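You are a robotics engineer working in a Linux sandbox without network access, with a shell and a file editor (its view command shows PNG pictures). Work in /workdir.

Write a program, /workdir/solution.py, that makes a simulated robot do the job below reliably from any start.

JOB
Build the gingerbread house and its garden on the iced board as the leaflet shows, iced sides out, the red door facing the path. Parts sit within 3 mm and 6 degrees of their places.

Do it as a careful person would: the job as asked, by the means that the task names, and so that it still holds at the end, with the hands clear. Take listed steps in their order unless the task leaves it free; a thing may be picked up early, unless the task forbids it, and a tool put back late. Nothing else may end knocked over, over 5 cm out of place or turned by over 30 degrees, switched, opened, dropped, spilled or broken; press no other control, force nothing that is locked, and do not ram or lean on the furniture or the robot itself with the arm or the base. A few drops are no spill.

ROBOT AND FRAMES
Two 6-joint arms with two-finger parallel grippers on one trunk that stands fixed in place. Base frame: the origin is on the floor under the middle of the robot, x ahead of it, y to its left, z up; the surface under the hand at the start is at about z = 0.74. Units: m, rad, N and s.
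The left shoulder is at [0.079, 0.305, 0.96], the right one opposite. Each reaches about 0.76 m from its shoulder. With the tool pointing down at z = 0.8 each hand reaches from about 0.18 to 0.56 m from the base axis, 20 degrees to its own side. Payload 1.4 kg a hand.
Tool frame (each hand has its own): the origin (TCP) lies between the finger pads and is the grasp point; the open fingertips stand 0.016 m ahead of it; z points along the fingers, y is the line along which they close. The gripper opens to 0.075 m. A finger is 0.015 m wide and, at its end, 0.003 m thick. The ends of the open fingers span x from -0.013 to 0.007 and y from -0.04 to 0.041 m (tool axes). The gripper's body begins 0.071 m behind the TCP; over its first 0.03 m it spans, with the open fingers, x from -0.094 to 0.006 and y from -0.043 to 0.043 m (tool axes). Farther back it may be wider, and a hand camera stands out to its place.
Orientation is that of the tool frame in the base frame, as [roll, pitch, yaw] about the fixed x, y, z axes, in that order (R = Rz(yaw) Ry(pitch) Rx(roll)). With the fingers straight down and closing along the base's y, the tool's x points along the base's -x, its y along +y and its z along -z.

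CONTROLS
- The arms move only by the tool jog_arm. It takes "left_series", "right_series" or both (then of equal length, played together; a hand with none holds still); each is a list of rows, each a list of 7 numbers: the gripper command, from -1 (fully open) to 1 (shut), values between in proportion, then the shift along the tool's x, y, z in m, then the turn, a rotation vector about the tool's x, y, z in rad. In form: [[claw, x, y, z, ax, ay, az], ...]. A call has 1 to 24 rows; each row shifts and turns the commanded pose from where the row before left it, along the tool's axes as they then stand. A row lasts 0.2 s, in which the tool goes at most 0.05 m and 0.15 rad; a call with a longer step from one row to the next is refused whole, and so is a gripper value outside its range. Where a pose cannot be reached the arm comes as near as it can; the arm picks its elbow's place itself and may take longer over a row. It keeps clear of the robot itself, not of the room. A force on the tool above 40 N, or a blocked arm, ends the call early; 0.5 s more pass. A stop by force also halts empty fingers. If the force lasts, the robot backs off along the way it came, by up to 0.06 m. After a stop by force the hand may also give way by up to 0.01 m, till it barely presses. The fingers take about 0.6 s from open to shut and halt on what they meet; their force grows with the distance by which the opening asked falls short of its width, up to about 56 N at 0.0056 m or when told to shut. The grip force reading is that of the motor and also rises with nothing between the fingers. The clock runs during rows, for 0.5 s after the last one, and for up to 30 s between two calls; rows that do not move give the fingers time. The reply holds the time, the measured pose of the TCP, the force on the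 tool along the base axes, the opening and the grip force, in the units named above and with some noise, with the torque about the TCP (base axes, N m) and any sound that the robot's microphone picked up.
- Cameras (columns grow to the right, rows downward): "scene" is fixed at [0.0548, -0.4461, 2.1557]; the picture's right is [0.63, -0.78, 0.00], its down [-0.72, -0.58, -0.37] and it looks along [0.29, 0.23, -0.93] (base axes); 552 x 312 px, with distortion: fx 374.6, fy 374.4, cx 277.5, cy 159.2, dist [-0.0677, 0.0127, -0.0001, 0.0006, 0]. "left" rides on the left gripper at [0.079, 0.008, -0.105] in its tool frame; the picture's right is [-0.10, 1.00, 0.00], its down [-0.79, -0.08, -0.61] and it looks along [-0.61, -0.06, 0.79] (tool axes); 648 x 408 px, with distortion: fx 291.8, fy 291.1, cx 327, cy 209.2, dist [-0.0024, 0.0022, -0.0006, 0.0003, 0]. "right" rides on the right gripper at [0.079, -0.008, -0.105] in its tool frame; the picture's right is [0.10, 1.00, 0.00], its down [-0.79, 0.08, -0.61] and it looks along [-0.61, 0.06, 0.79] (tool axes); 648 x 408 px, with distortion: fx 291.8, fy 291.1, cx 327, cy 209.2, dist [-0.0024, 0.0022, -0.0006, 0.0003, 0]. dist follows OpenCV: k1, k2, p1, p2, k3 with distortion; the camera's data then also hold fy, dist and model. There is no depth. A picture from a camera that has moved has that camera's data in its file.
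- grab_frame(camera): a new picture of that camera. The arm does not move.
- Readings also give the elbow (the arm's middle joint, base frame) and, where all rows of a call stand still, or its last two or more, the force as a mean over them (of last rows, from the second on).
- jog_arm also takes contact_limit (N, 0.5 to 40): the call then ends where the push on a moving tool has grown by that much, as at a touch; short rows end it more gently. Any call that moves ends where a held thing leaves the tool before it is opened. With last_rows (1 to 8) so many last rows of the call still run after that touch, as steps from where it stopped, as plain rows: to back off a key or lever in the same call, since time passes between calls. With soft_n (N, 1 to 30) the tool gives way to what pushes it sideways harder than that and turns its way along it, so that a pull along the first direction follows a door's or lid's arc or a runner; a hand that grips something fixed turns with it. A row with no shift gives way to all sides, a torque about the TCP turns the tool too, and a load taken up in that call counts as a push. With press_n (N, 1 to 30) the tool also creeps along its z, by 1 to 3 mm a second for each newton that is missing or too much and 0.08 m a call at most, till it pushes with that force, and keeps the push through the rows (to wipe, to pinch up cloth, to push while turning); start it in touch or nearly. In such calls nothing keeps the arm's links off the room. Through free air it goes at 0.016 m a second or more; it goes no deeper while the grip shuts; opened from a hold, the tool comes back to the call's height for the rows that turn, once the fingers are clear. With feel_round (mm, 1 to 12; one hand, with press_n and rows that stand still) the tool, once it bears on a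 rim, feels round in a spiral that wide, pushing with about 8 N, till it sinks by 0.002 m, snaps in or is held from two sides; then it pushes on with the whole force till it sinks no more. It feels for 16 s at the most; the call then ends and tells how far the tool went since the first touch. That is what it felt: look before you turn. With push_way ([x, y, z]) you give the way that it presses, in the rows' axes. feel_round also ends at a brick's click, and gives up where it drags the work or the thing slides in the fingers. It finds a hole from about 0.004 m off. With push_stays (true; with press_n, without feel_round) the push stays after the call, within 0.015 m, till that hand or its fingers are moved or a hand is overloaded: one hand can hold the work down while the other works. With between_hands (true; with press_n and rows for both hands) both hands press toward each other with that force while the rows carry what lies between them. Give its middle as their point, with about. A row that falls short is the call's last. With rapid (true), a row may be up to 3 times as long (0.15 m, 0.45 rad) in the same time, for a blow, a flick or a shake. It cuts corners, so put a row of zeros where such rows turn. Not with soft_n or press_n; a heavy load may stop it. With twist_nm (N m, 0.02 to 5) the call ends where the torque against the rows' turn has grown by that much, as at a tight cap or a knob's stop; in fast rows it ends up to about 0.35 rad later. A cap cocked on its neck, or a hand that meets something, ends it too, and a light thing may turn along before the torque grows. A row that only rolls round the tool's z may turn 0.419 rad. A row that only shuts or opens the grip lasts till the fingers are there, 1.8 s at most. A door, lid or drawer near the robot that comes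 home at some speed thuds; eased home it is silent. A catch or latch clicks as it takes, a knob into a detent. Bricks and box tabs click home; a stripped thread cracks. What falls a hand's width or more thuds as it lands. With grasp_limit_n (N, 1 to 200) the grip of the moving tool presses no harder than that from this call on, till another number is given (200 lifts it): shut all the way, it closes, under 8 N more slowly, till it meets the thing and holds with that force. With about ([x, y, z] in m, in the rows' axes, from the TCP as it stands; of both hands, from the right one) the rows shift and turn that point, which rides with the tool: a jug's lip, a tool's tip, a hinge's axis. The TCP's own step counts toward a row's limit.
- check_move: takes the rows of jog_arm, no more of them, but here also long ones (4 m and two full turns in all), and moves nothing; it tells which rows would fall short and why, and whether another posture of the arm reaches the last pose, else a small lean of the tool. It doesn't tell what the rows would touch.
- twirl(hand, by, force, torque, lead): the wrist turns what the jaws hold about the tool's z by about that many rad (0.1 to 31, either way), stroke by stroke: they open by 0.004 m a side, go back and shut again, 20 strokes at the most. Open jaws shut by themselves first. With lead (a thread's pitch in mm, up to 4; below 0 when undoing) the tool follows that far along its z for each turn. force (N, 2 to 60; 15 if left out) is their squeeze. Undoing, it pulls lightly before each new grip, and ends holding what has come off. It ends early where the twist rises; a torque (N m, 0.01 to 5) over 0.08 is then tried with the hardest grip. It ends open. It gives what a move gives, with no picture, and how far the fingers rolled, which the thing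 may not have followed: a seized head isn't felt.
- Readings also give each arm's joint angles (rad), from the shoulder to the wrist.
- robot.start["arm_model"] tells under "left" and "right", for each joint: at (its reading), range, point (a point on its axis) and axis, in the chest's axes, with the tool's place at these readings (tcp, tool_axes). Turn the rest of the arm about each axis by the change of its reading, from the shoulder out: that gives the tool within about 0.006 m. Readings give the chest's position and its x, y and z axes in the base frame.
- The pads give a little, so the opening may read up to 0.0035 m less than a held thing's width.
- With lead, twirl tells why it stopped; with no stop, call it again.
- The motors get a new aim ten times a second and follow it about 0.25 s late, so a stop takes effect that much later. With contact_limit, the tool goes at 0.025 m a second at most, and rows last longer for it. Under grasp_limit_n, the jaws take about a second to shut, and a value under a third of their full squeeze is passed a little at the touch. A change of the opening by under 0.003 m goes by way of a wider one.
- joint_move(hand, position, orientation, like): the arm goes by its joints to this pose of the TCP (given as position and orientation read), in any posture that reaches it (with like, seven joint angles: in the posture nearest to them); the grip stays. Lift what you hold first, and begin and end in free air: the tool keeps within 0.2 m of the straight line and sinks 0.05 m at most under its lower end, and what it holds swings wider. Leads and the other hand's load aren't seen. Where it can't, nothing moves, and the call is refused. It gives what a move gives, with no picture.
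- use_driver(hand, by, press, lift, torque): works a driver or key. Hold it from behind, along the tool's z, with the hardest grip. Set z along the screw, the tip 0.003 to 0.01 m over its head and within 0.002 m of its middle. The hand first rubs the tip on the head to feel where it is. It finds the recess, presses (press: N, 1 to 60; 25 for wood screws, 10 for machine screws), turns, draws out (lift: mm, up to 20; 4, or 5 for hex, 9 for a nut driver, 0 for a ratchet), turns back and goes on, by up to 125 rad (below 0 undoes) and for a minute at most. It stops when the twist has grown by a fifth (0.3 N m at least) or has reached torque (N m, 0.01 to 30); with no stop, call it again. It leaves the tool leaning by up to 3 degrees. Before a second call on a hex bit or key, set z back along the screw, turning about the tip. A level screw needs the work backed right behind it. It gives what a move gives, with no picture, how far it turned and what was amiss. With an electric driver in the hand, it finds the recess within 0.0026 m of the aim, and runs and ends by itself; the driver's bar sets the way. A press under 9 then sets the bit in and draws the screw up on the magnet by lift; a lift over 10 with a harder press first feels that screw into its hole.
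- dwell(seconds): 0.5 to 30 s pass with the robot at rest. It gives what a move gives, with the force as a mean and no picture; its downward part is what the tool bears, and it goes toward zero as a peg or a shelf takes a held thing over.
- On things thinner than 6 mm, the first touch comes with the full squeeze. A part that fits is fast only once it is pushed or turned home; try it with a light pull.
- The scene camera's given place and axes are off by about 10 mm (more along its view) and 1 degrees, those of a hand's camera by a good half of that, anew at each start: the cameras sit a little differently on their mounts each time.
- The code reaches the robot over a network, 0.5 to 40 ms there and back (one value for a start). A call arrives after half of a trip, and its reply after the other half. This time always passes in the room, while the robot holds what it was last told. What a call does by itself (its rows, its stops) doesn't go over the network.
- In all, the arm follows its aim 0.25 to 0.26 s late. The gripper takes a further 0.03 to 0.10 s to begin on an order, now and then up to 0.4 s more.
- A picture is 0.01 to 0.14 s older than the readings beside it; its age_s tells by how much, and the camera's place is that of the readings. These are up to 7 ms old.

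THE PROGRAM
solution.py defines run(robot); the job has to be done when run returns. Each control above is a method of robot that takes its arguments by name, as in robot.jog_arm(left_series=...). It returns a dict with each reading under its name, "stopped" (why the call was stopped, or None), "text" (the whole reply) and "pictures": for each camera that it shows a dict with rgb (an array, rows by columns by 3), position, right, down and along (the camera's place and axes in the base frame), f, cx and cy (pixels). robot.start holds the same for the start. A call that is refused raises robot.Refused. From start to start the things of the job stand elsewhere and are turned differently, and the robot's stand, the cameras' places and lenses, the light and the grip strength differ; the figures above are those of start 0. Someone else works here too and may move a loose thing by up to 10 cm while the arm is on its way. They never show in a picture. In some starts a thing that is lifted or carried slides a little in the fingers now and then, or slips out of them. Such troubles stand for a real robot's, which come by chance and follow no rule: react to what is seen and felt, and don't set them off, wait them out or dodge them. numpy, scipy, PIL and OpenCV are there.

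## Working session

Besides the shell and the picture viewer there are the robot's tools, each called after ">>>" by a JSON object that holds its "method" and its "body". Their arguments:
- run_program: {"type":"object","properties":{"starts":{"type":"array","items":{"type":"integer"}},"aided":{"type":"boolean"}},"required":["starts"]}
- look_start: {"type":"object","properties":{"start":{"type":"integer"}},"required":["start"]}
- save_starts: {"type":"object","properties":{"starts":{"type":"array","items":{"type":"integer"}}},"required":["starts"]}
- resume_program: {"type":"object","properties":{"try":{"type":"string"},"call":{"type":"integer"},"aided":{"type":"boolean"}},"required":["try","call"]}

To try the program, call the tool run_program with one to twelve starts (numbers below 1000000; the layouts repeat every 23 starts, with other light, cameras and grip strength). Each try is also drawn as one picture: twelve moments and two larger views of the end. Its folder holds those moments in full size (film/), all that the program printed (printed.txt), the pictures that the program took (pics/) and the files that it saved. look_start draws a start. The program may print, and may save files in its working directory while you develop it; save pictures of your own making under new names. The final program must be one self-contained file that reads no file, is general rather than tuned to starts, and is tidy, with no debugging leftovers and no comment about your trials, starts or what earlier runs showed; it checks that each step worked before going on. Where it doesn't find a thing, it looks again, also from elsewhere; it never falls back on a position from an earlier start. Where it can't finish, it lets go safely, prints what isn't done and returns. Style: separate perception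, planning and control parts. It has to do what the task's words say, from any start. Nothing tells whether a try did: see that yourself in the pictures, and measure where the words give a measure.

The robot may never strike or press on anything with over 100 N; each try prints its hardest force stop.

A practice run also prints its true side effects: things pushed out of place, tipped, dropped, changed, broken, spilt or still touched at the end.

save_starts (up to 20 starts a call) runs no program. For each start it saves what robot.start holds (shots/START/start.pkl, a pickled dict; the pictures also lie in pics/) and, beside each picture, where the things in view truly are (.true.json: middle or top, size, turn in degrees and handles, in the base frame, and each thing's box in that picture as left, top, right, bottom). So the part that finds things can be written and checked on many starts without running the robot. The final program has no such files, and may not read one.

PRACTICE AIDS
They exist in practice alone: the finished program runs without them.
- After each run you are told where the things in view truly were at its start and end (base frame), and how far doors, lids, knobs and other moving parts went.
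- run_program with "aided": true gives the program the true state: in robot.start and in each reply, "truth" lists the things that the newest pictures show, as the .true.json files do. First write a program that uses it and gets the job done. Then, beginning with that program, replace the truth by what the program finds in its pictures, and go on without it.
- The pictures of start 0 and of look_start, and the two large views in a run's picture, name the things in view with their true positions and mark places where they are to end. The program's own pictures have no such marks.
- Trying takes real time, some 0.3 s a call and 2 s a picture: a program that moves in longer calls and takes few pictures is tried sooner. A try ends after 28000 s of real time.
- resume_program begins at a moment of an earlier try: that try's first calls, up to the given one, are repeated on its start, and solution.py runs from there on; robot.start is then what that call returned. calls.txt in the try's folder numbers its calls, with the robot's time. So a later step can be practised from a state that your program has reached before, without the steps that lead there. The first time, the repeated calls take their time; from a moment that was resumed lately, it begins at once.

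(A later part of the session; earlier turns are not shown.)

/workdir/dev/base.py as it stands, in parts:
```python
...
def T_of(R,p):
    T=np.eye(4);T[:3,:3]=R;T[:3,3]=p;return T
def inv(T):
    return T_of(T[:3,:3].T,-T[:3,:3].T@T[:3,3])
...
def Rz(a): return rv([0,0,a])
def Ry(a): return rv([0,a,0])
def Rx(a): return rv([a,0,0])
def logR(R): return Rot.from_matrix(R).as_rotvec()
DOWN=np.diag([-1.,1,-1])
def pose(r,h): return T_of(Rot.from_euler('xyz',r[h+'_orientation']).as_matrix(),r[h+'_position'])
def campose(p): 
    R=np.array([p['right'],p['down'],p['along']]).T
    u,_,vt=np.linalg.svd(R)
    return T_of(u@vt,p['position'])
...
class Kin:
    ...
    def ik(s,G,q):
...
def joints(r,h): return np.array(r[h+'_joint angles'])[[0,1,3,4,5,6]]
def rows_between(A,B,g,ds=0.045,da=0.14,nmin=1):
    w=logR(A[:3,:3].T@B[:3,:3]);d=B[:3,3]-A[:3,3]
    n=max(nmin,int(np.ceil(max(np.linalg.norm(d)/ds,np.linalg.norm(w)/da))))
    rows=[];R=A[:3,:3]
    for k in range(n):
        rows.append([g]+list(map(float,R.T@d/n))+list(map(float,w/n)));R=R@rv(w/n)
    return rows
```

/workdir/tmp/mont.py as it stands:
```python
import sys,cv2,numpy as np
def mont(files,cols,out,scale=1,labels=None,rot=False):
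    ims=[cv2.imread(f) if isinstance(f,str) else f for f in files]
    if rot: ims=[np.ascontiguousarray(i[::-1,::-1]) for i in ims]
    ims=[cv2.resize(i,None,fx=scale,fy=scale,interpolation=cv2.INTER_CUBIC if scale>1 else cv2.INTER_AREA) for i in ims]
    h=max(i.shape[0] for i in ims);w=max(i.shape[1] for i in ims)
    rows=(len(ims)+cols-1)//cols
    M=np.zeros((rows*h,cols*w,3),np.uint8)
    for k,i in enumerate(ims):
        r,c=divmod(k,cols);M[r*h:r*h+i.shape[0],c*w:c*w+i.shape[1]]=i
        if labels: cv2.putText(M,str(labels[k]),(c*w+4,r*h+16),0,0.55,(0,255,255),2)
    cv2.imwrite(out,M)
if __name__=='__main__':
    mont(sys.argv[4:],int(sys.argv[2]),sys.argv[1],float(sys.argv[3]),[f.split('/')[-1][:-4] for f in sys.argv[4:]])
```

View /workdir/tmp/a.png

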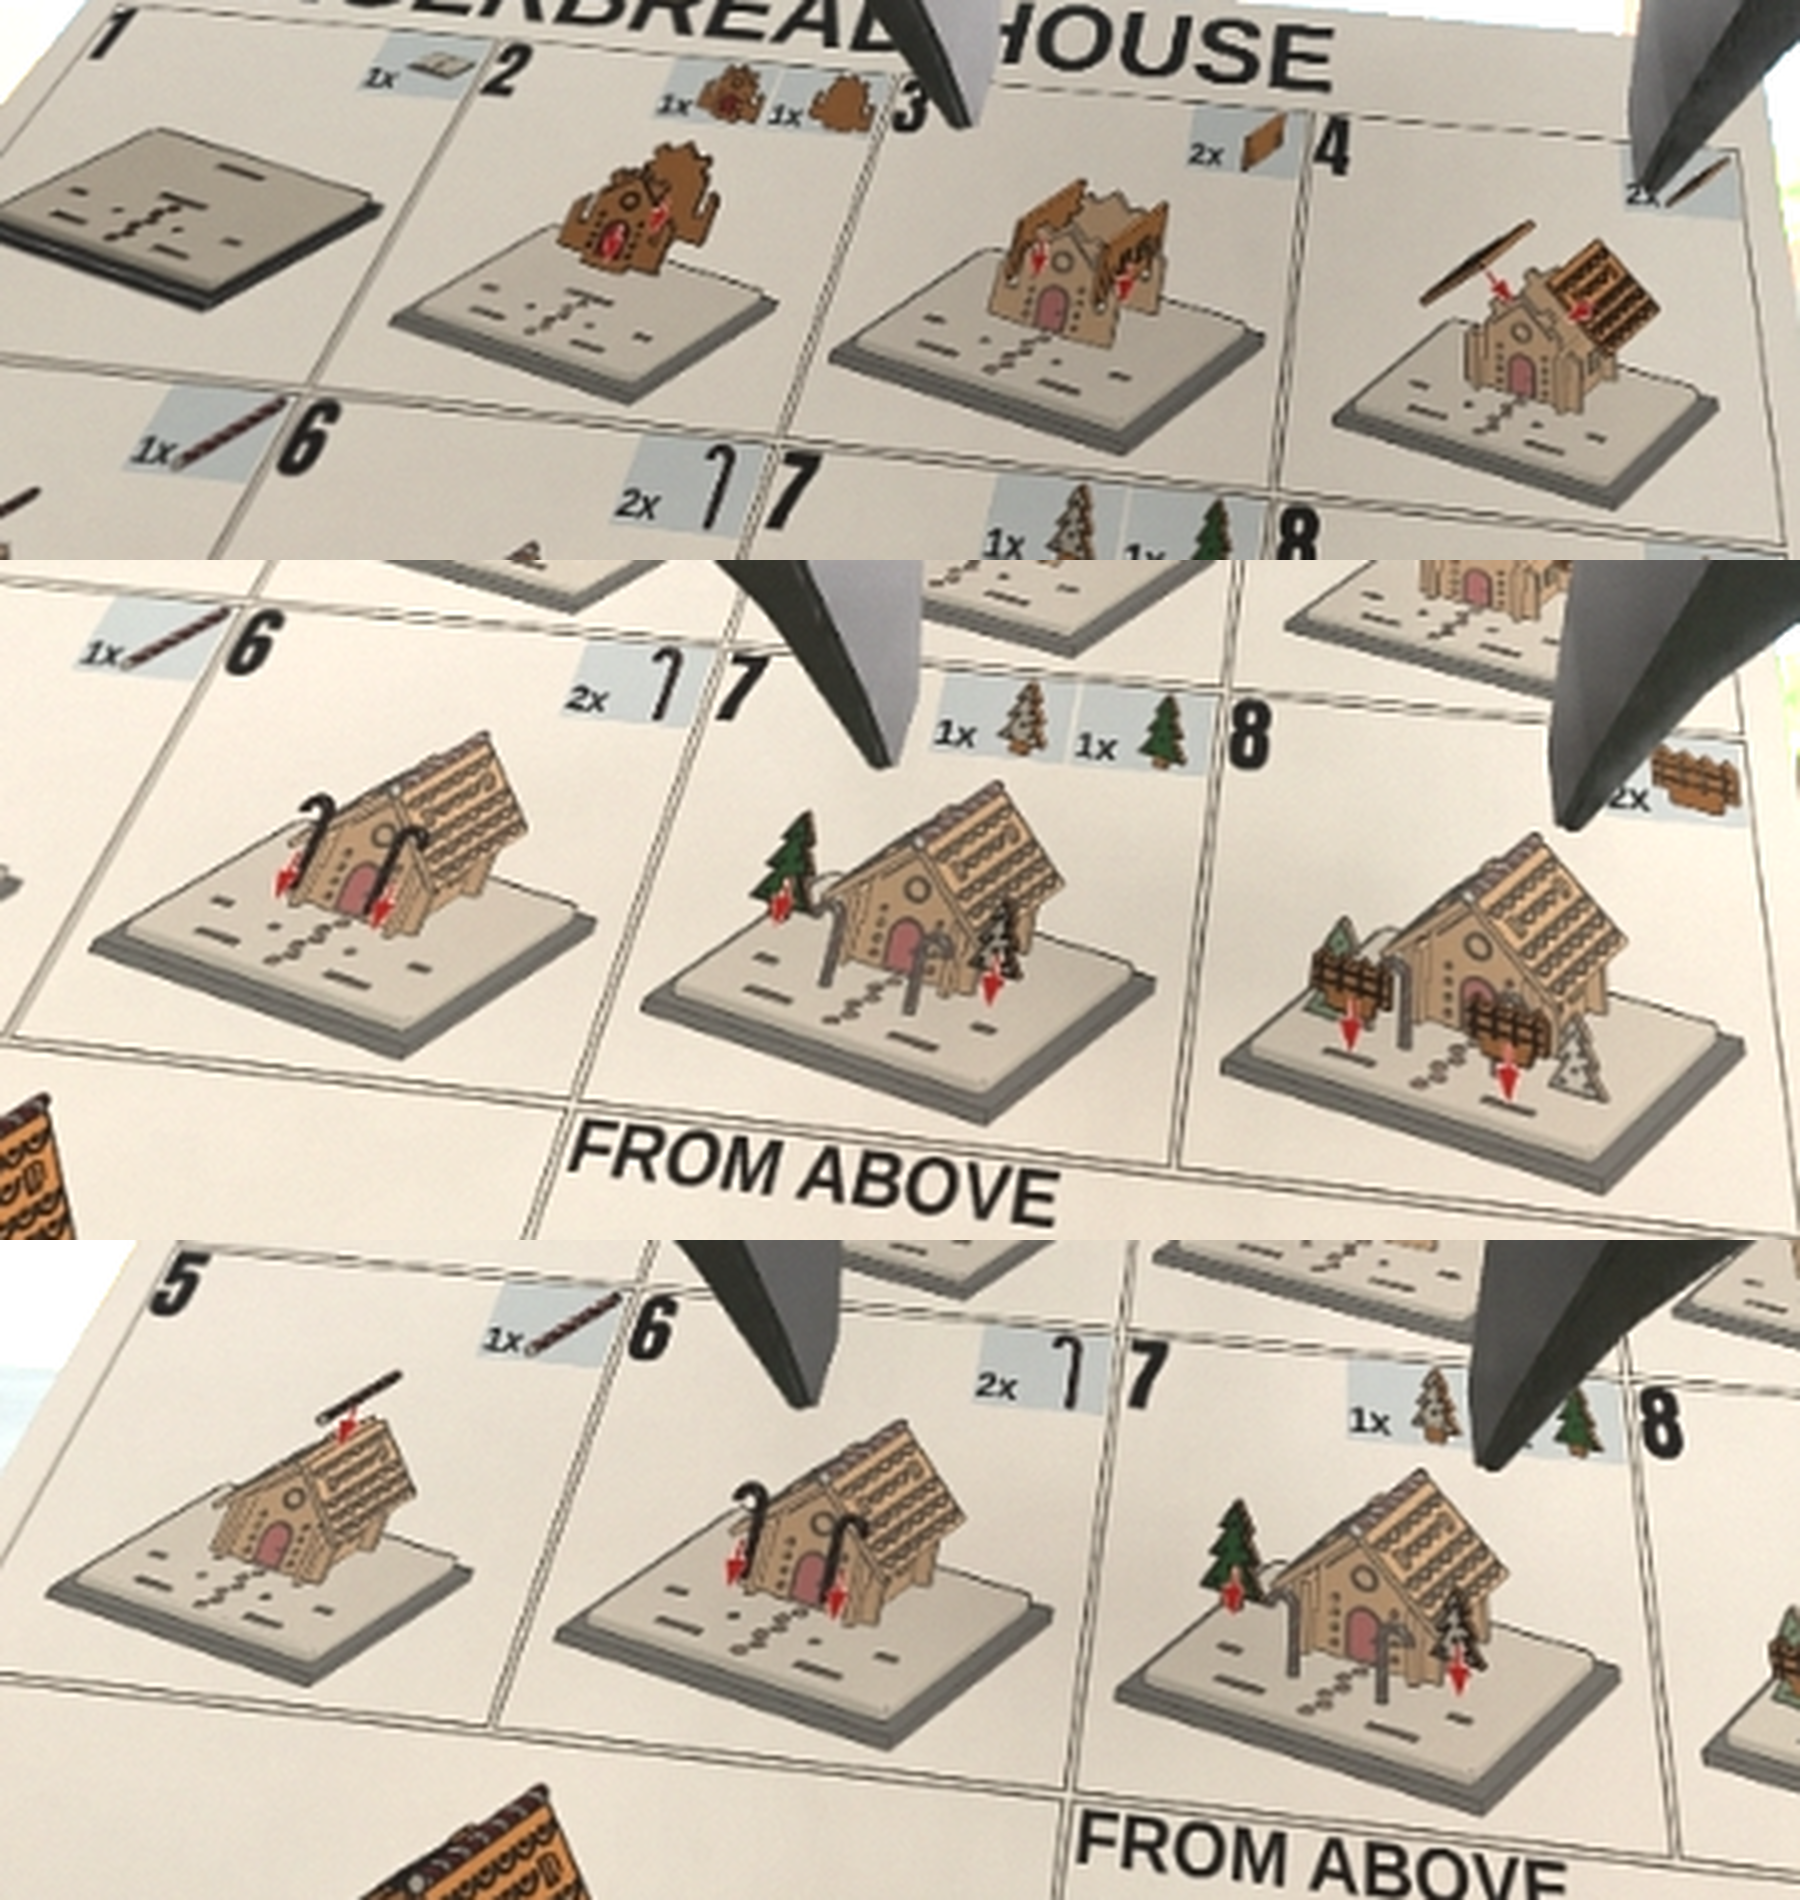

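View /workdir/tmp/b.png

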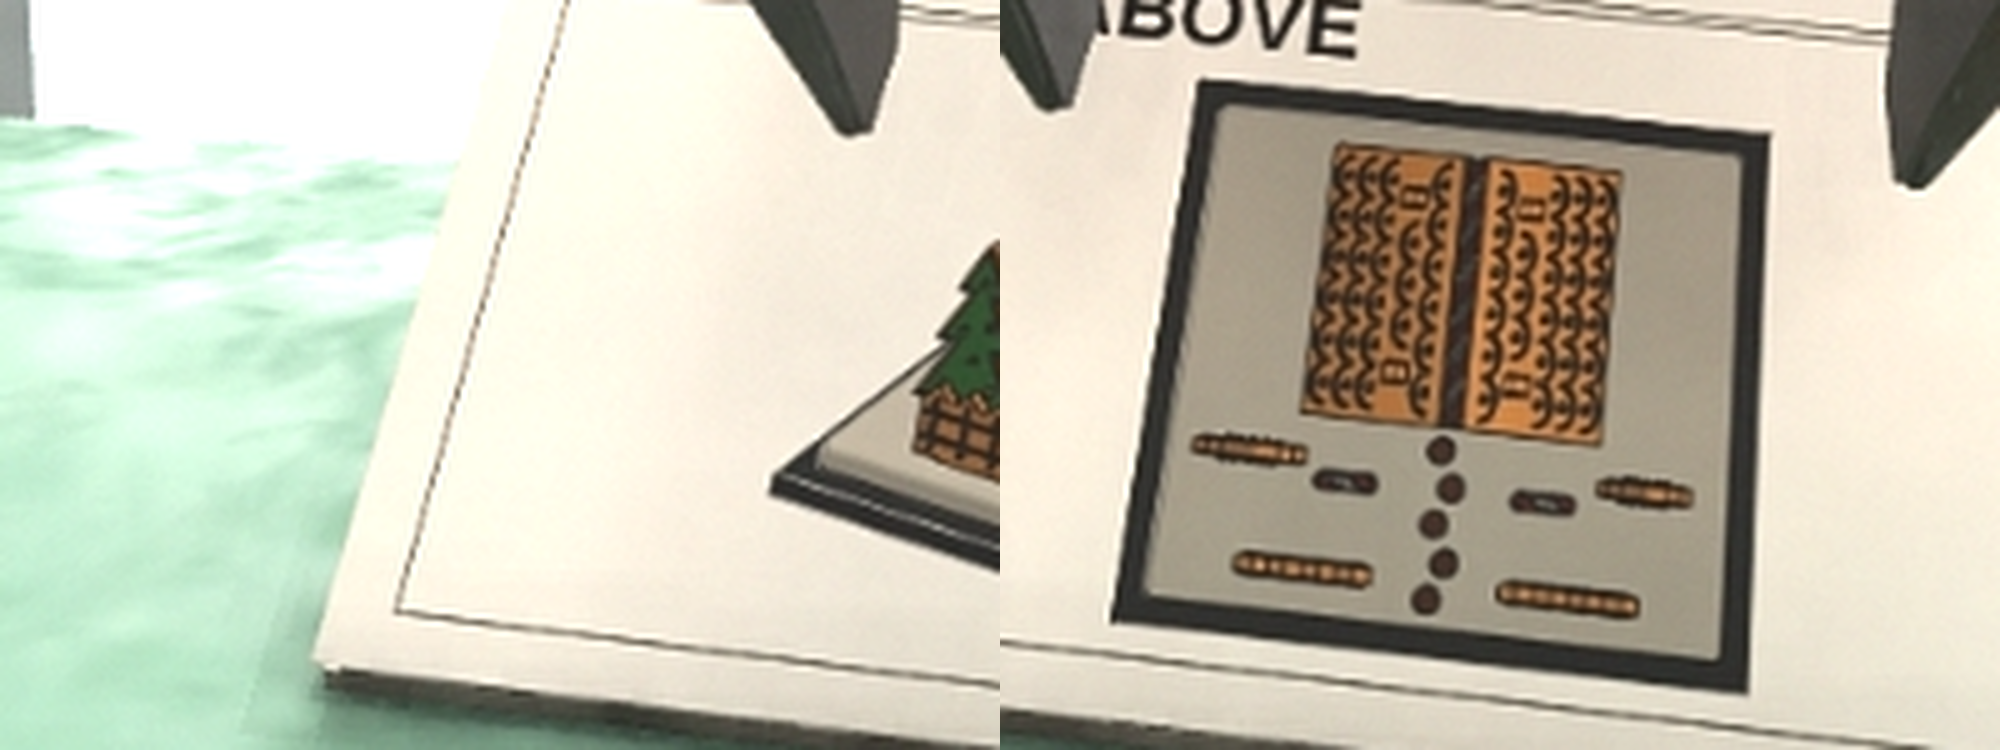

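```bash
cd /workdir; cat > dev/ex2.py <<'E'
np.set_printoptions(precision=4,suppress=True,linewidth=170)
def look(tgt,az,el,dist,off=15):
    az,el=np.radians(az),np.radians(el)
    d=np.array([np.cos(az)*np.cos(el),np.sin(az)*np.cos(el),-np.sin(el)])
    c=np.array(tgt)-d*dist
    pitch=np.pi/2-el+np.radians(off-37.7)
    R=Rz(az)@Ry(-pitch)@DOWN
    return T_of(R,c-R@np.array([0.079,0,-0.105]))
def plan(st):
    out=[]
    pr=np.array([0.475,0.254]);a=np.radians(11);ex=np.array([np.cos(a),np.sin(a)]);ey=np.array([-ex[1],ex[0]])
    L=[]
    for s in (1,-1):
        for dx,z,az,el,dist in ((-0.054,0.785,11,35,0.17),(-0.054,0.785,11-25*s,45,0.17),(0,0.80,11,50,0.16),(0,0.80,11-30*s,50,0.16),(0.054,0.82,11,50,0.15),(0.054,0.82,11-30*s,50,0.16),(0.054,0.82,11,30,0.2)):
            p=pr+ex*dx+ey*0.071*s;L.append(('left',look([*p,z],az,el,dist)))
    for az,el,dist in ((11,85,0.25),(-30,60,0.25),(50,60,0.25),(-70,55,0.25),(80,55,0.25),(11,40,0.28)):
        L.append(('left',look([*pr,0.78],az,el,dist)))
    L.append(('left',T_of(DOWN,[0.3,0.4,0.96])))
    b=[0.505,-0.1,0.766]
    for az,el,dist in ((0,75,0.27),(0,55,0.24),(40,65,0.24),(-30,65,0.24),(80,65,0.24)): L.append(('right',look(b,az,el,dist,8)))
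    for p in ((0.45,-0.05),(0.45,-0.15),(0.51,-0.1),(0.58,-0.1)):
        for az,el in ((0,70),(60,55)): L.append(('right',look([*p,0.766],az,el,0.13)))
    gr=np.array([0.478,-0.435]);a=np.radians(-8);ex=np.array([np.cos(a),np.sin(a)]);ey=np.array([-ex[1],ex[0]])
    for dx,dy in ((-0.05,0.05),(0,0.05),(0,-0.04),(-0.05,-0.04)):
        p=gr+ex*dx+ey*dy
        for az,el,dist in ((-8,30,0.16),(-8,55,0.15),(-45,50,0.15)): L.append(('right',look([*p,0.79],az,el,dist)))
    for az,el,dist in ((-8,85,0.22),(-50,60,0.22),(40,60,0.22),(-90,55,0.22),(75,55,0.22)):
        L.append(('right',look([*gr,0.77],az,el,dist)))
    for h,G in L:
        k=Kin(st,h);q,e=k.ik(G,joints(st,h))
        print(h,G[:3,3],round(e,4))
        if e<2e-3: out.append((h,G))
    return out
def run(robot):
    st=robot.start
    log=[]
    cmd={h:pose(st,h) for h in ('left','right')}
    def go(h,G,g=-1):
        rows=rows_between(cmd[h],G,g)+[[g,0,0,0,0,0,0]]
        while rows:
            r=robot.jog_arm(**{h+'_series':rows[:24]});rows=rows[24:]
        cmd[h]=G
        P=pose(r,h)
        print(h,'t',r['time'],'err',(P[:3,3]-G[:3,3])*1000,np.degrees(logR(P[:3,:3]@G[:3,:3].T)),r['stopped'], r[h+'_force'])
        return r
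    for h,G in plan(st):
        if min(G[2,3],cmd[h][2,3])<0.9:
            A=cmd[h].copy();A[2,3]=max(A[2,3],0.9);go(h,A)
            A=G.copy();A[2,3]=max(A[2,3],0.9);go(h,A)
        go(h,G)
        r=robot.grab_frame(camera=h);log.append(r)
    pickle.dump(log,open('log.pkl','wb'))
E
cat dev/base.py dev/ex2.py > solution.py; python3 -c "
from solution import *
print(len(plan(pickle.load(open('shots/2/start.pkl','rb')))))"
```

```text
left [0.3924 0.3103 0.836 ] 0.0
left [0.4014 0.3152 0.838 ] 0.0
left [0.4652 0.3244 0.8458] 0.0
left [0.465  0.3225 0.8458] 0.0
left [0.5245 0.336  0.8581] 0.0
left [0.5181 0.3328 0.8658] 0.0
left [0.4686 0.3251 0.8843] 0.0
left [0.4195 0.1709 0.836 ] 0.0
left [0.4297 0.1697 0.838 ] 0.0
left [0.4923 0.185  0.8458] 0.0
left [0.4914 0.1868 0.8458] 0.0
left [0.5516 0.1966 0.8581] 0.0
left [0.5444 0.1971 0.8658] 0.0
left [0.4957 0.1857 0.8843] 0.0
left [0.4962 0.2581 0.905 ] 0.182
left [0.4462 0.2706 0.9024] 0.0
left [0.4536 0.2285 0.9024] 0.0
left [0.46   0.2952 0.899 ] 0.0
left [0.4674 0.2108 0.899 ] 0.0
left [0.3806 0.2357 0.9029] 0.0
left [0.3  0.4  0.96] 0.0
right [ 0.4849 -0.1     0.9052] 0.1522
right [ 0.4557 -0.1     0.8653] 0.0
right [ 0.481  -0.1201  0.8724] 0.0351
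right [ 0.4779 -0.0844  0.8724] 0.0
right [ 0.4996 -0.1308  0.8724] 0.0
right [ 0.4795 -0.05    0.7796] 0.0028
right [ 0.4625 -0.0284  0.7867] 0.0
right [ 0.4795 -0.15    0.7796] 0.0
right [ 0.4625 -0.1284  0.7867] 0.0
right [ 0.5395 -0.1     0.7796] 0.0344
right [ 0.5225 -0.0784  0.7867] 0.0
right [ 0.6095 -0.1     0.7796] 0.0963
right [ 0.5925 -0.0784  0.7867] 0.0336
right [ 0.4235 -0.3768  0.8343] 0.0
right [ 0.4488 -0.3804  0.8271] 0.0
right [ 0.4427 -0.3858  0.8281] 0.0
right [ 0.473  -0.3838  0.8343] 0.0
right [ 0.4983 -0.3874  0.8271] 0.0
right [ 0.4922 -0.3927  0.8281] 0.0
right [ 0.4605 -0.4729  0.8343] 0.0
right [ 0.4858 -0.4765  0.8271] 0.0
right [ 0.4797 -0.4818  0.8281] 0.0
right [ 0.4109 -0.466   0.8343] 0.0
right [ 0.4363 -0.4695  0.8271] 0.0
right [ 0.4302 -0.4749  0.8281] 0.0
right [ 0.5019 -0.4384  0.8651] 0.1354
right [ 0.4662 -0.421   0.8664] 0.0
right [ 0.464  -0.4468  0.8664] 0.0
right [ 0.478  -0.4084  0.8645] 0.0
right [ 0.4711 -0.4607  0.8645] 0.0
43
```

```bash
cd /workdir; python3 - <<'E'
s=open('dev/ex2.py').read()
s=s.replace("((-0.054,0.785,11,35,0.17),(-0.054,0.785,11-25*s,45,0.17),(0,0.80,11,50,0.16),(0,0.80,11-30*s,50,0.16),(0.054,0.82,11,50,0.15),(0.054,0.82,11-30*s,50,0.16),(0.054,0.82,11,30,0.2))",
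"((-0.054,0.785,11,30,0.18),(-0.054,0.785,11-25*s,45,0.19),(0,0.80,11,50,0.19),(0,0.80,11-30*s,50,0.19),(0.054,0.82,11,50,0.2),(0.054,0.82,11-30*s,50,0.2),(0.054,0.82,11,30,0.2))")
s=s.replace("((0,70),(60,55)): L.append(('right',look([*p,0.766],az,el,0.13)))","((0,60),(60,50)): L.append(('right',look([*p,0.766],az,el,0.16)))")
s=s.replace("((-8,30,0.16),(-8,55,0.15),(-45,50,0.15))","((-8,30,0.19),(-8,55,0.19),(-45,50,0.19))")
s=s.replace("((0,75,0.27),(0,55,0.24),(40,65,0.24),(-30,65,0.24),(80,65,0.24))","((0,65,0.27),(0,55,0.24),(40,60,0.24),(-30,65,0.24),(80,65,0.24))")
s=s.replace("((11,85,0.25),","((11,68,0.26),").replace("((-8,85,0.22),","((-8,68,0.23),")
open('dev/ex2.py','w').write(s)
E
cat dev/base.py dev/ex2.py > solution.py; python3 -c "
from solution import *
print(len(plan(pickle.load(open('shots/2/start.pkl','rb')))))" | awk '{printf "%s | ", $0}'
```

```text
left [0.3796 0.3078 0.8393] 0.0 | left [0.3877 0.3186 0.8522] 0.0 | left [0.4463 0.3207 0.8688] 0.0 | left [0.4468 0.3287 0.8688] 0.0 | left [0.493  0.3298 0.8965] 0.0 | left [0.4937 0.3411 0.8965] 0.0 | left [0.4686 0.3251 0.8843] 0.0 | left [0.4067 0.1684 0.8393] 0.0 | left [0.4182 0.1614 0.8522] 0.0 | left [0.4734 0.1814 0.8688] 0.0 | left [0.4769 0.1741 0.8688] 0.0 | left [0.5201 0.1904 0.8965] 0.0 | left [0.525  0.1802 0.8965] 0.0 | left [0.4957 0.1857 0.8843] 0.0 | left [0.4557 0.2502 0.9151] 0.0 | left [0.4462 0.2706 0.9024] 0.0 | left [0.4536 0.2285 0.9024] 0.0 | left [0.46   0.2952 0.899 ] 0.0 | left [0.4674 0.2108 0.899 ] 0.0 | left [0.3806 0.2357 0.9029] 0.0 | left [0.3  0.4  0.96] 0.0 | right [ 0.461  -0.1     0.8996] 0.076 | right [ 0.4557 -0.1     0.8653] 0.0 | right [ 0.474  -0.126   0.8693] 0.0 | right [ 0.4779 -0.0844  0.8724] 0.0 | right [ 0.4996 -0.1308  0.8724] 0.0 | right [ 0.4617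 -0.05    0.8105] 0.0 | right [ 0.4519 -0.0467  0.8118] 0.0 | right [ 0.4617 -0.15    0.8105] 0.0 | right [ 0.4519 -0.1467  0.8118] 0.0 | right [ 0.5217 -0.1     0.8105] 0.0 | right [ 0.5119 -0.0967  0.8118] 0.0 | right [ 0.5917 -0.1     0.8105] 0.0492 | right [ 0.5819 -0.0967  0.8118] 0.0096 | right [ 0.3977 -0.3732  0.8493] 0.0 | right [ 0.4261 -0.3772  0.8599] 0.0 | right [ 0.4245 -0.3676  0.8588] 0.0 | right [ 0.4473 -0.3802  0.8493] 0.0 | right [ 0.4756 -0.3842  0.8599] 0.0 | right [ 0.474  -0.3745  0.8588] 0.0 | right [ 0.4347 -0.4693  0.8493] 0.0 | right [ 0.4631 -0.4733  0.8599] 0.0 | right [ 0.4615 -0.4637  0.8588] 0.0 | right [ 0.3852 -0.4624  0.8493] 0.0 | right [ 0.4136 -0.4663  0.8599] 0.0 | right [ 0.412  -0.4567  0.8588] 0.0 | right [ 0.4696 -0.4338  0.8773] 0.0 | right [ 0.4662 -0.421   0.8664] 0.0 | right [ 0.464  -0.4468  0.8664] 0.0 | right [ 0.478  -0.4084  0.8645] 0.0 | right [ 0.4711 -0.4607  0.8645] 0.0 | 48 | 
```

>>> {"method": "run_program", "body": {"starts": [2]}}

```text
start 2: the program ran to its end; ended at 192 s after 186 calls; force stops 0; side effects: none; picture: runs/005_start2/film.png
truly, at the start (base frame, m): gingerbread door gable middle [0.514, 0.335, 0.806], turned -79.0 degrees; gingerbread window gable middle [0.542, 0.195, 0.806], turned -79.0 degrees; gingerbread side wall middle [0.408, 0.313, 0.775], turned -79.0 degrees; gingerbread side wall middle [0.436, 0.174, 0.775], turned -79.0 degrees; gingerbread roof panel middle [0.461, 0.324, 0.79], turned -79.0 degrees; gingerbread roof panel middle [0.489, 0.185, 0.79], turned -79.0 degrees; peppermint stick middle [0.53, -0.442, 0.771], turned -8.0 degrees; tall gingerbread tree middle [0.49, -0.358, 0.791], turned -98.0 degrees; small gingerbread tree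 middle [0.481, -0.432, 0.781], turned -98.0 degrees; gingerbread fence middle [0.437, -0.349, 0.769], turned -98.0 degrees; gingerbread fence middle [0.427, -0.427, 0.769], turned -98.0 degrees; candy cane middle [0.418, -0.491, 0.784], turned -98.0 degrees; candy cane middle [0.47, -0.508, 0.784], turned -98.0 degrees; wall panel rack middle [0.475, 0.254, 0.749], turned -79.0 degrees; garden piece rack middle [0.478, -0.435, 0.755], turned -98.0 degrees
truly, at the end (base frame, m): gingerbread door gable middle [0.514, 0.335, 0.806], turned -79.0 degrees; gingerbread window gable middle [0.542, 0.195, 0.806], turned -79.0 degrees; gingerbread side wall middle [0.408, 0.313, 0.775], turned -79.0 degrees; gingerbread side wall middle [0.436, 0.174, 0.775], turned -79.0 degrees; gingerbread roof panel middle [0.461, 0.324, 0.79], turned -79.0 degrees; gingerbread roof panel middle [0.489, 0.185, 0.79], turned -79.0 degrees; peppermint stick middle [0.53, -0.442, 0.771], turned -8.0 degrees; tall gingerbread tree middle [0.49, -0.358, 0.791], turned -98.0 degrees; small gingerbread tree middle [0.481, -0.432, 0.781], turned -98.0 degrees; gingerbread fence middle [0.437, -0.349, 0.769], turned -98.0 degrees; gingerbread fence middle [0.427, -0.427, 0.769], turned -98.0 degrees; gingerbread leaflet middle [0.789, -0.347, 0.873], turned -93.0 degrees; garden piece rack middle [0.478, -0.435, 0.755], turned -98.0 degrees; wall panel rack middle [0.475, 0.254, 0.749], turned -79.0 degrees; iced house board middle [0.505, -0.1, 0.753], turned -90.0 degrees
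246 -52.8593  53.4425] None [2.3, -0.1, -0.4]
right t 155.5 err [241.4124 138.4653  43.1088] [ 21.2149 -53.8953  53.4864] None [-2.8, 1.1, 1.0]
right t 156.5 err [225.0124 118.0653   3.4   ] [ 21.8098 -52.9008  52.6128] None [2.8, -0.2, -0.7]
right t 158.4 err [278.3834  76.4532 -43.4   ] [ 21.2703 -53.3988  52.766 ] None [-0.6, 0.6, 0.9]
right t 159.5 err [305.4834  99.9532  -2.8484] [ 19.6347 -55.3419  53.6866] None [-4.1, 0.1, 3.6]
right t 160.7 err [279.1834  76.5532 -53.5   ] [ 21.3682 -53.4461  52.65  ] None [2.5, -1.9, -2.2]
right t 162.2 err [260.3133  89.5404 -20.6   ] [ 21.4835 -54.1775  52.9217] None [0.1, 0.6, -0.2]
right t 163.2 err [275.9133 116.1404   3.0215] [ 21.6002 -53.7286  53.455 ] None [-3.8, 0.8, 0.3]
right t 164.2 err [257.7133  91.9404 -34.5   ] [ 21.8009 -52.8408  52.5798] None [-1.0, -0.7, 0.1]
right t 165.9 err [251.2258  89.0066 -34.4   ] [ 22.4384 -52.8336  53.2164] None [1.7, -0.9, -0.1]
right t 166.8 err [272.9258 108.8066   3.3088] [ 21.0209 -54.0534  53.5271] None [-3.4, 0.0, 0.3]
right t 167.8 err [255.0258  88.2066 -35.5   ] [ 21.9706 -52.6868  52.4666] None [2.1, -0.6, 0.3]
right t 169.8 err [191.866  104.4242  26.8   ] [ 21.4641 -54.1528  52.6649] None [-4.7, 1.1, -0.5]
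right t 170.7 err [200.666  119.0242  35.605 ] [ 22.0277 -53.5267  53.0507] None [-2.9, 0.7, -0.5]
right t 171.7 err [191.966  108.3242   7.7   ] [ 22.0771 -52.5861  52.5691] None [1.6, -0.4, -0.6]
right t 173.6 err [184.2621  99.2825   6.5   ] [ 21.9335 -52.5304  53.0077] None [2.5, 0.0, -1.2]
right t 174.6 err [198.2621 116.3825  39.9852] [ 21.3531 -54.1701  53.3981] None [-1.8, 0.0, 0.5]
right t 175.5 err [185.4621 100.5825   3.5   ] [ 21.9759 -52.8935  52.6807] None [2.9, -0.5, -0.5]
right t 178.7 err [208.9175 107.9621  27.3   ] [ 20.7732 -54.0603  53.0205] None [-2.9, 1.5, 0.2]
right t 179.6 err [223.1175 128.0621  37.7852] [ 21.4554 -53.7805  52.9938] None [-1.6, -0.2, 0.5]
right t 180.6 err [209.3175 111.1621   6.7   ] [ 21.6495 -52.8728  52.6296] None [2.0, -0.4, 0.9]
right t 184.7 err [166.    101.068  19.4  ] [ 22.1351 -53.5756  53.3597] None [5.0, -0.6, -0.4]
right t 185.7 err [180.8    119.468   46.8469] [ 21.7129 -53.8752  53.0985] None [-2.5, 0.9, 0.3]
right t 186.6 err [168.    100.968  13.6  ] [ 21.9843 -52.9769  52.3265] None [1.2, -0.6, -1.3]
right t 191.0 err [210.1929 126.1246  36.6   ] [ 30.2257 -48.6227  33.016 ] None [0.0, 0.3, 0.3]
right t 191.9 err [225.6929 141.5246  50.4469] [ 30.3354 -48.1715  32.5765] None [0.6, -0.6, 0.6]
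```

```bash
cd /workdir; grep -n " t " runs/005_start2/printed.txt | awk 'NR>72 && NR<100' | cut -c1-170;  python3 -c "
import sys,glob; sys.path.insert(0,'tmp')
from mont import *
f=sorted(glob.glob('runs/005_start2/pics/*_left.png'))[1:21]
mont(f,4,'tmp/a.png',0.75,[x[-12:-9] for x in f],True)
"
```

```text
124:right t 100.9 err [-23.8014 -61.9     -7.4   ] [-0.1323 -4.2715 54.7485] None [0.4, 0.2, -1.0]
125:right t 103.2 err [-20.8022 -68.3947  -7.3   ] [ 0.1189 -4.8656 54.2119] None [0.8, 0.6, -0.4]
126:right t 104.3 err [-17.8022 -65.8947   5.5902] [ 0.116  -5.1496 54.294 ] None [0.0, 0.1, 0.8]
127:right t 105.5 err [-24.8022 -68.5947 -10.2   ] [ 0.1487 -4.073  54.462 ] None [1.3, 0.7, -1.2]
128:right t 107.9 err [ 55.8986 -16.1      5.4   ] [ 0.6742 -5.4029 55.0255] None [-2.0, 0.1, -0.6]
129:right t 109.0 err [ 63.4986 -13.2      9.4467] [ 0.6887 -5.0579 55.0063] None [0.4, 0.0, 0.6]
130:right t 110.2 err [ 53.9986 -16.4     -7.8   ] [ 0.966  -3.8344 54.9322] None [-0.5, -0.9, -0.5]
131:right t 112.5 err [ 57.5978 -27.0947  -6.6   ] [-0.1523 -3.9502 54.2781] None [-0.3, 0.4, -0.5]
132:right t 113.7 err [ 63.3978 -24.3947   7.9902] [-0.2965 -4.9698 54.3074] None [-0.3, 0.0, 0.9]
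133:right t 114.8 err [ 54.6978 -28.0947  -8.5   ] [-0.0195 -3.5567 54.3407] None [0.4, 0.4, -1.3]
134:right t 117.2 err [-9.0014  7.6     8.5   ] [ 0.8755 -5.6915 54.6816] None [0.6, -0.4, 0.3]
135:right t 118.3 err [-2.4014 11.9    15.1467] [ 0.8541 -5.7713 54.7269] None [0.5, -0.5, 0.1]
136:right t 119.5 err [-12.7014   6.5    -10.2   ] [ 0.9762 -3.3571 54.8037] None [0.0, -0.2, -0.9]
137:right t 121.8 err [-8.7022  2.1053 -4.9   ] [ 0.1486 -4.1868 54.5409] None [2.3, 0.5, -0.5]
138:right t 123.0 err [-2.2022  5.2053 12.3902] [ 0.1186 -5.3774 54.4511] None [-0.3, 0.6, 0.9]
139:right t 124.1 err [ -9.0022   0.6053 -10.2   ] [ 0.2846 -3.3959 54.3852] None [-0.5, 0.1, 0.2]
140:right t 126.3 err [243.6579  54.6291  12.7   ] [-3.6893 -3.9822 63.5643] None [-2.5, -0.8, 0.9]
141:right t 127.4 err [242.9579  54.7291   5.9516] [-2.7092 -2.804  63.5804] None [-2.3, 0.4, -0.7]
142:right t 128.6 err [243.5579  54.9291   4.9   ] [-3.1241 -3.3427 63.3894] None [1.0, -0.5, 0.2]
143:right t 129.3 err [213.8878  59.2163   2.    ] [  7.8649 -26.9796  62.984 ] None [1.8, -0.3, -0.2]
144:right t 130.3 err [226.7878  72.0163  17.5215] [  7.5013 -27.7619  62.9475] None [1.7, -0.6, 0.3]
145:right t 131.2 err [213.4878  63.8163  -2.8   ] [  8.3259 -26.3124  62.5037] None [-1.8, -0.1, 0.5]
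146:right t 133.1 err [202.2002  58.6825 -11.6   ] [  9.3833 -25.7244  63.1639] None [-1.7, 1.2, -1.1]
147:right t 134.0 err [219.6002  64.1825  21.9088] [  7.144  -28.2955  62.9656] None [-0.1, -0.5, 1.3]
148:right t 135.0 err [202.7002  58.6825 -16.    ] [  9.0796 -25.3887  62.4002] None [1.5, 0.3, -0.5]
149:right t 136.9 err [199.6445  81.9878  17.2   ] [  7.9022 -26.1812  62.3113] None [-2.0, 0.7, -0.3]
150:right t 138.1 err [215.6445  93.5878  26.5516] [  7.6256 -27.1542  62.7271] None [-0.1, -0.3, 0.4]
```

View /workdir/tmp/a.png

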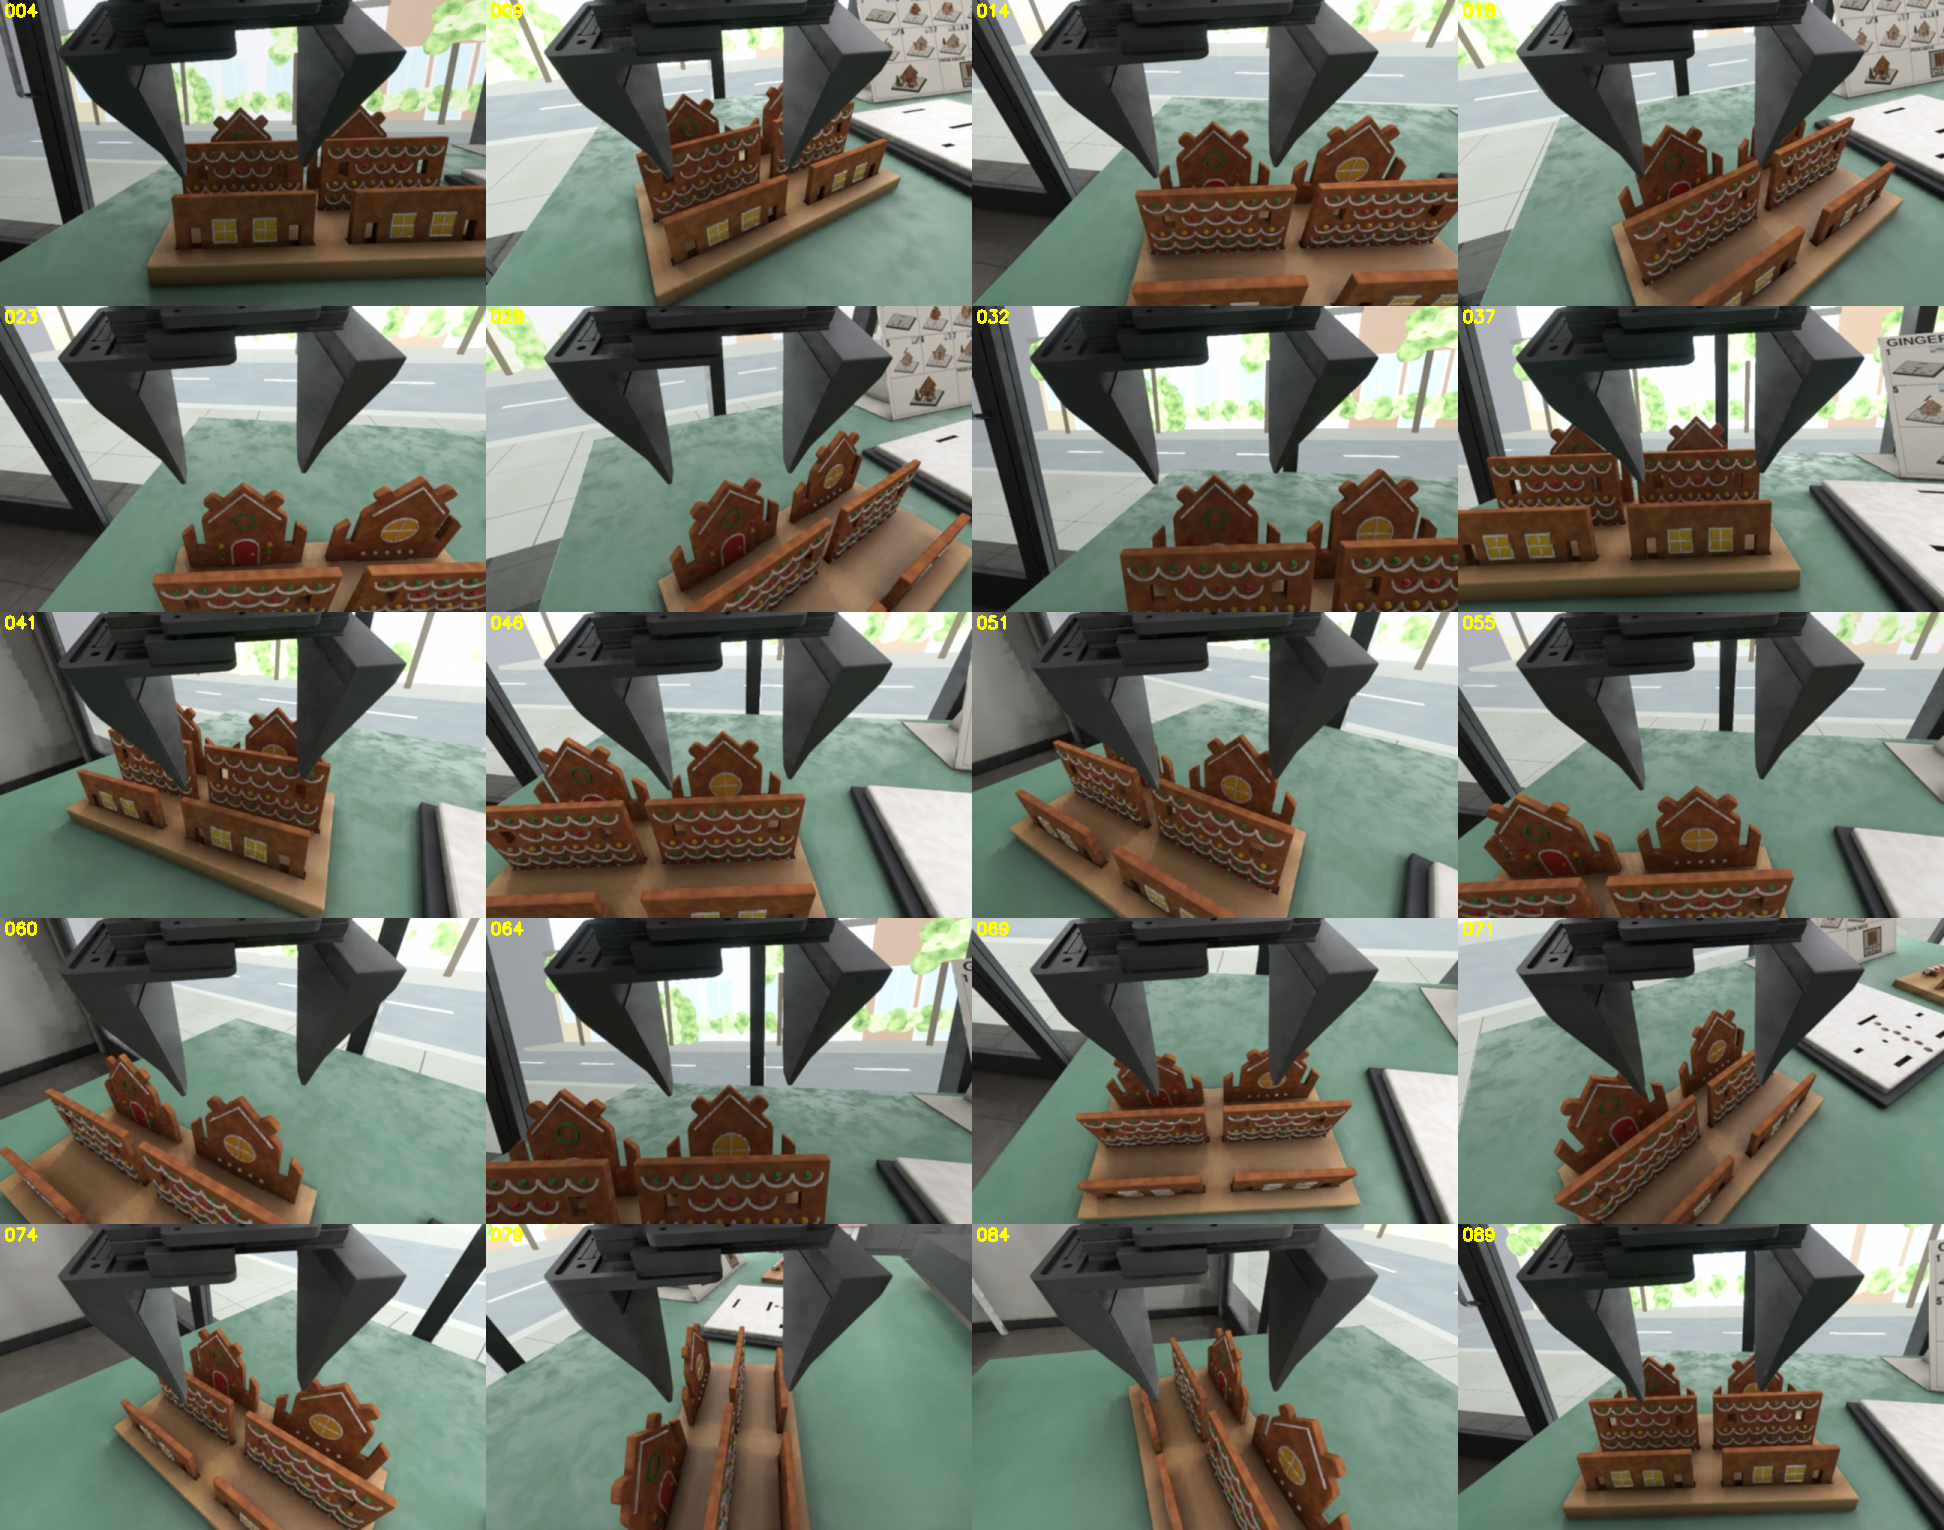

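```bash
cd /workdir; grep -n " t " runs/005_start2/printed.txt | awk 'NR>54 && NR<74' | cut -c1-190; tail -n +88 runs/005_start2/calls.txt | head -20
```

```text
106:left t 74.7 err [ 0.0672  1.5431 -1.009 ] [0.4575 0.4692 0.7697] None [0.0, 0.2, 0.3]
107:left t 75.7 err [ 0.0672  1.4431 -1.009 ] [0.357  0.4497 0.8321] None [2.5, 0.9, -0.4]
108:left t 77.4 err [ 1.5  0.9 -0.4] [ 0.2652 -0.6294  0.3792] None [-0.5, -0.8, -0.9]
109:right t 78.4 err [ 0.1 -0.1  0. ] [0. 0. 0.] None [-0.2, -0.7, -0.3]
110:right t 81.3 err [-1.3028 -0.3     4.    ] [ 0.8901 -0.4853  0.2921] None [-2.2, -1.0, -1.1]
111:right t 82.3 err [0.5972 0.5    7.4573] [ 0.7758 -0.3136  0.2799] None [0.9, 0.9, 0.0]
112:right t 83.3 err [-1.7028 -0.8    -5.4   ] [0.4317 0.603  0.3583] None [-1.6, -0.4, -0.9]
113:right t 85.2 err [0.6875 1.7016 4.    ] [ 0.1282 -0.9208 -0.2087] None [-2.5, -1.1, -1.3]
114:right t 86.1 err [-0.5125  0.1016  3.2388] [-0.2104 -0.1586 -0.0895] None [1.4, -0.1, 0.8]
115:right t 87.1 err [0.8875 0.0016 4.6   ] [ 0.1291 -0.9207 -0.0941] None [0.7, 1.1, 0.0]
116:right t 88.2 err [ -4.7955 -32.1488   2.4   ] [ 0.12   -5.0149 55.0831] None [-1.3, -0.9, 0.0]
117:right t 89.2 err [ -4.5955 -32.4488   2.7062] [ 0.1427 -4.4793 55.0884] None [2.3, 1.5, 1.3]
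118:right t 90.2 err [ -3.9955 -33.2488   4.6   ] [ 0.1072 -5.1927 54.9666] None [-2.8, -1.0, -0.6]
119:right t 93.7 err [20.9348  6.6221 -4.6   ] [ 0.7188 -3.3513 54.3692] None [1.5, 1.8, 0.5]
120:right t 94.7 err [24.5348  7.4221  6.0062] [ 0.6144 -4.6801 54.1313] None [-0.1, -1.0, -0.5]
121:right t 95.6 err [22.6348  5.4221 -6.    ] [ 0.6844 -3.6697 54.165 ] None [-0.4, -1.1, -0.4]
122:right t 98.5 err [-25.0014 -63.2     -7.    ] [-0.1512 -3.4761 54.8211] None [2.5, 0.5, 0.1]
123:right t 99.7 err [-15.0014 -58.4      6.6467] [-0.1061 -5.3311 54.6427] None [0.5, 0.2, 1.1]
124:right t 100.9 err [-23.8014 -61.9     -7.4   ] [-0.1323 -4.2715 54.7485] None [0.4, 0.2, -1.0]
88 88.2 s jog_arm
89 89.2 s jog_arm
90 89.2 s grab_frame
91 90.2 s jog_arm
92 93.7 s jog_arm
93 94.7 s jog_arm
94 94.7 s grab_frame
95 95.6 s jog_arm
96 98.5 s jog_arm
97 99.7 s jog_arm
98 99.7 s grab_frame
99 100.9 s jog_arm
100 103.2 s jog_arm
101 104.3 s jog_arm
102 104.4 s grab_frame
103 105.5 s jog_arm
104 107.9 s jog_arm
105 109.0 s jog_arm
106 109.0 s grab_frame
107 110.2 s jog_arm
```

```bash
cd /workdir; ls -la --time-style=full-iso runs/005_start2 runs/004_start2 | cut -c30-; cat > tmp/t.py <<'E'
import sys;sys.path.insert(0,'/workdir/dev')
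from base import *
from scipy.optimize import least_squares
np.set_printoptions(precision=5,suppress=True,linewidth=150)
log=pickle.load(open('/workdir/runs/005_start2/log.pkl','rb'))+pickle.load(open('/workdir/runs/004_start2/log.pkl','rb'))
print(log[0].keys())
def fk(q,h,P):
    x0,y0,r0,z0,L1,a,b,L3,L4,d=P
    s=1 if h=='left' else -1
    R=Rz(-s*q[0]);p=np.array([x0,s*y0,z0])+R@[r0,0,0]
    R=R@Ry(q[1]);p=p+R@[0,0,L1]
    R=R@Ry(q[2]-np.pi/2);p=p+R@[a,0,b]
    R=R@Ry(q[3]);p=p+R@[L3,0,0]
    R=R@Rz(s*(q[4]-np.pi/2))@Rx(-s*q[5]);p=p+R@[L4,0,-d]
    return T_of(R@Ry(np.pi/2),p)
st=pickle.load(open('/workdir/shots/2/start.pkl','rb'))
D=[(h,joints(r,h),pose(r,h)) for r in log for h in ('left','right')]
def res(P):
    o=[]
    for h,q,T in D:
        F=fk(q,h,P);o+=list(F[:3,3]-T[:3,3])+list(0.1*logR(F[:3,:3]@T[:3,:3].T))
    return np.array(o)
P0=np.array([.06,.3,.02,.96,.264,.245,.06,.074,.1663,.044])
print(res(P0).reshape(-1,6).std(0),res(P0).reshape(-1,6).mean(0))
s=least_squares(res,P0);print(s.x,res(s.x).reshape(-1,6).std(0))
for h in ('left','right'):
    X=[inv(pose(r,h))@campose(r['pictures'][h]) for r in log if h in r['pictures']]
    print(h,np.mean(X,0),np.std(X,0).max(1))
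for i in range(6):
    st=pickle.load(open(f'/workdir/shots/{i}/start.pkl','rb'))
    for h in ('left','right'):
        X=inv(pose(st,h))@campose(st['pictures'][h]);p=st['pictures'][h];print(i,h,X[:3,3],X[:3,2],X[:3,0],p['f'],p['fy'],p['cx'],p['cy'])
E
python3 tmp/t.py
```

```text
4096 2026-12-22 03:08:37.041811354 +0000 .
4096 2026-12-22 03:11:13.245817063 +0000 ..
 620 1970-01-01 00:00:00.000000000 +0000 calls.txt
4096 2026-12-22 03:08:37.037811354 +0000 film
9030 1970-01-01 00:00:00.000000000 +0000 film.png
7556 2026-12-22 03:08:30.449811113 +0000 log.pkl
4096 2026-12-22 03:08:30.422802699 +0000 pics
5516 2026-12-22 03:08:30.429811112 +0000 printed.txt
3635 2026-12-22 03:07:55.343021950 +0000 solution.py



4096 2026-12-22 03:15:10.537825736 +0000 .
4096 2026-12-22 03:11:13.245817063 +0000 ..
3649 1970-01-01 00:00:00.000000000 +0000 calls.txt
4096 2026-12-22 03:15:10.465825733 +0000 film
0859 1970-01-01 00:00:00.000000000 +0000 film.png
6880 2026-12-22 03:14:48.865824944 +0000 log.pkl
4096 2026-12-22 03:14:48.837209344 +0000 pics
4593 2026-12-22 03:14:47.572486549 +0000 printed.txt
5289 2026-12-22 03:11:13.253989714 +0000 solution.py
dict_keys(['stopped', 'text', 'taken', 'pictures'])Traceback (most recent call last):
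  File "/workdir/tmp/t.py", line 17, in <module>
    D=[(h,joints(r,h),pose(r,h)) for r in log for h in ('left','right')]
          ~~~~~~^^^^^
  File "/workdir/dev/base.py", line 51, in joints
    def joints(r,h): return np.array(r[h+'_joint angles'])[[0,1,3,4,5,6]]
                                     ~^^^^^^^^^^^^^^^^^^^
KeyError: 'left_joint angles'
```

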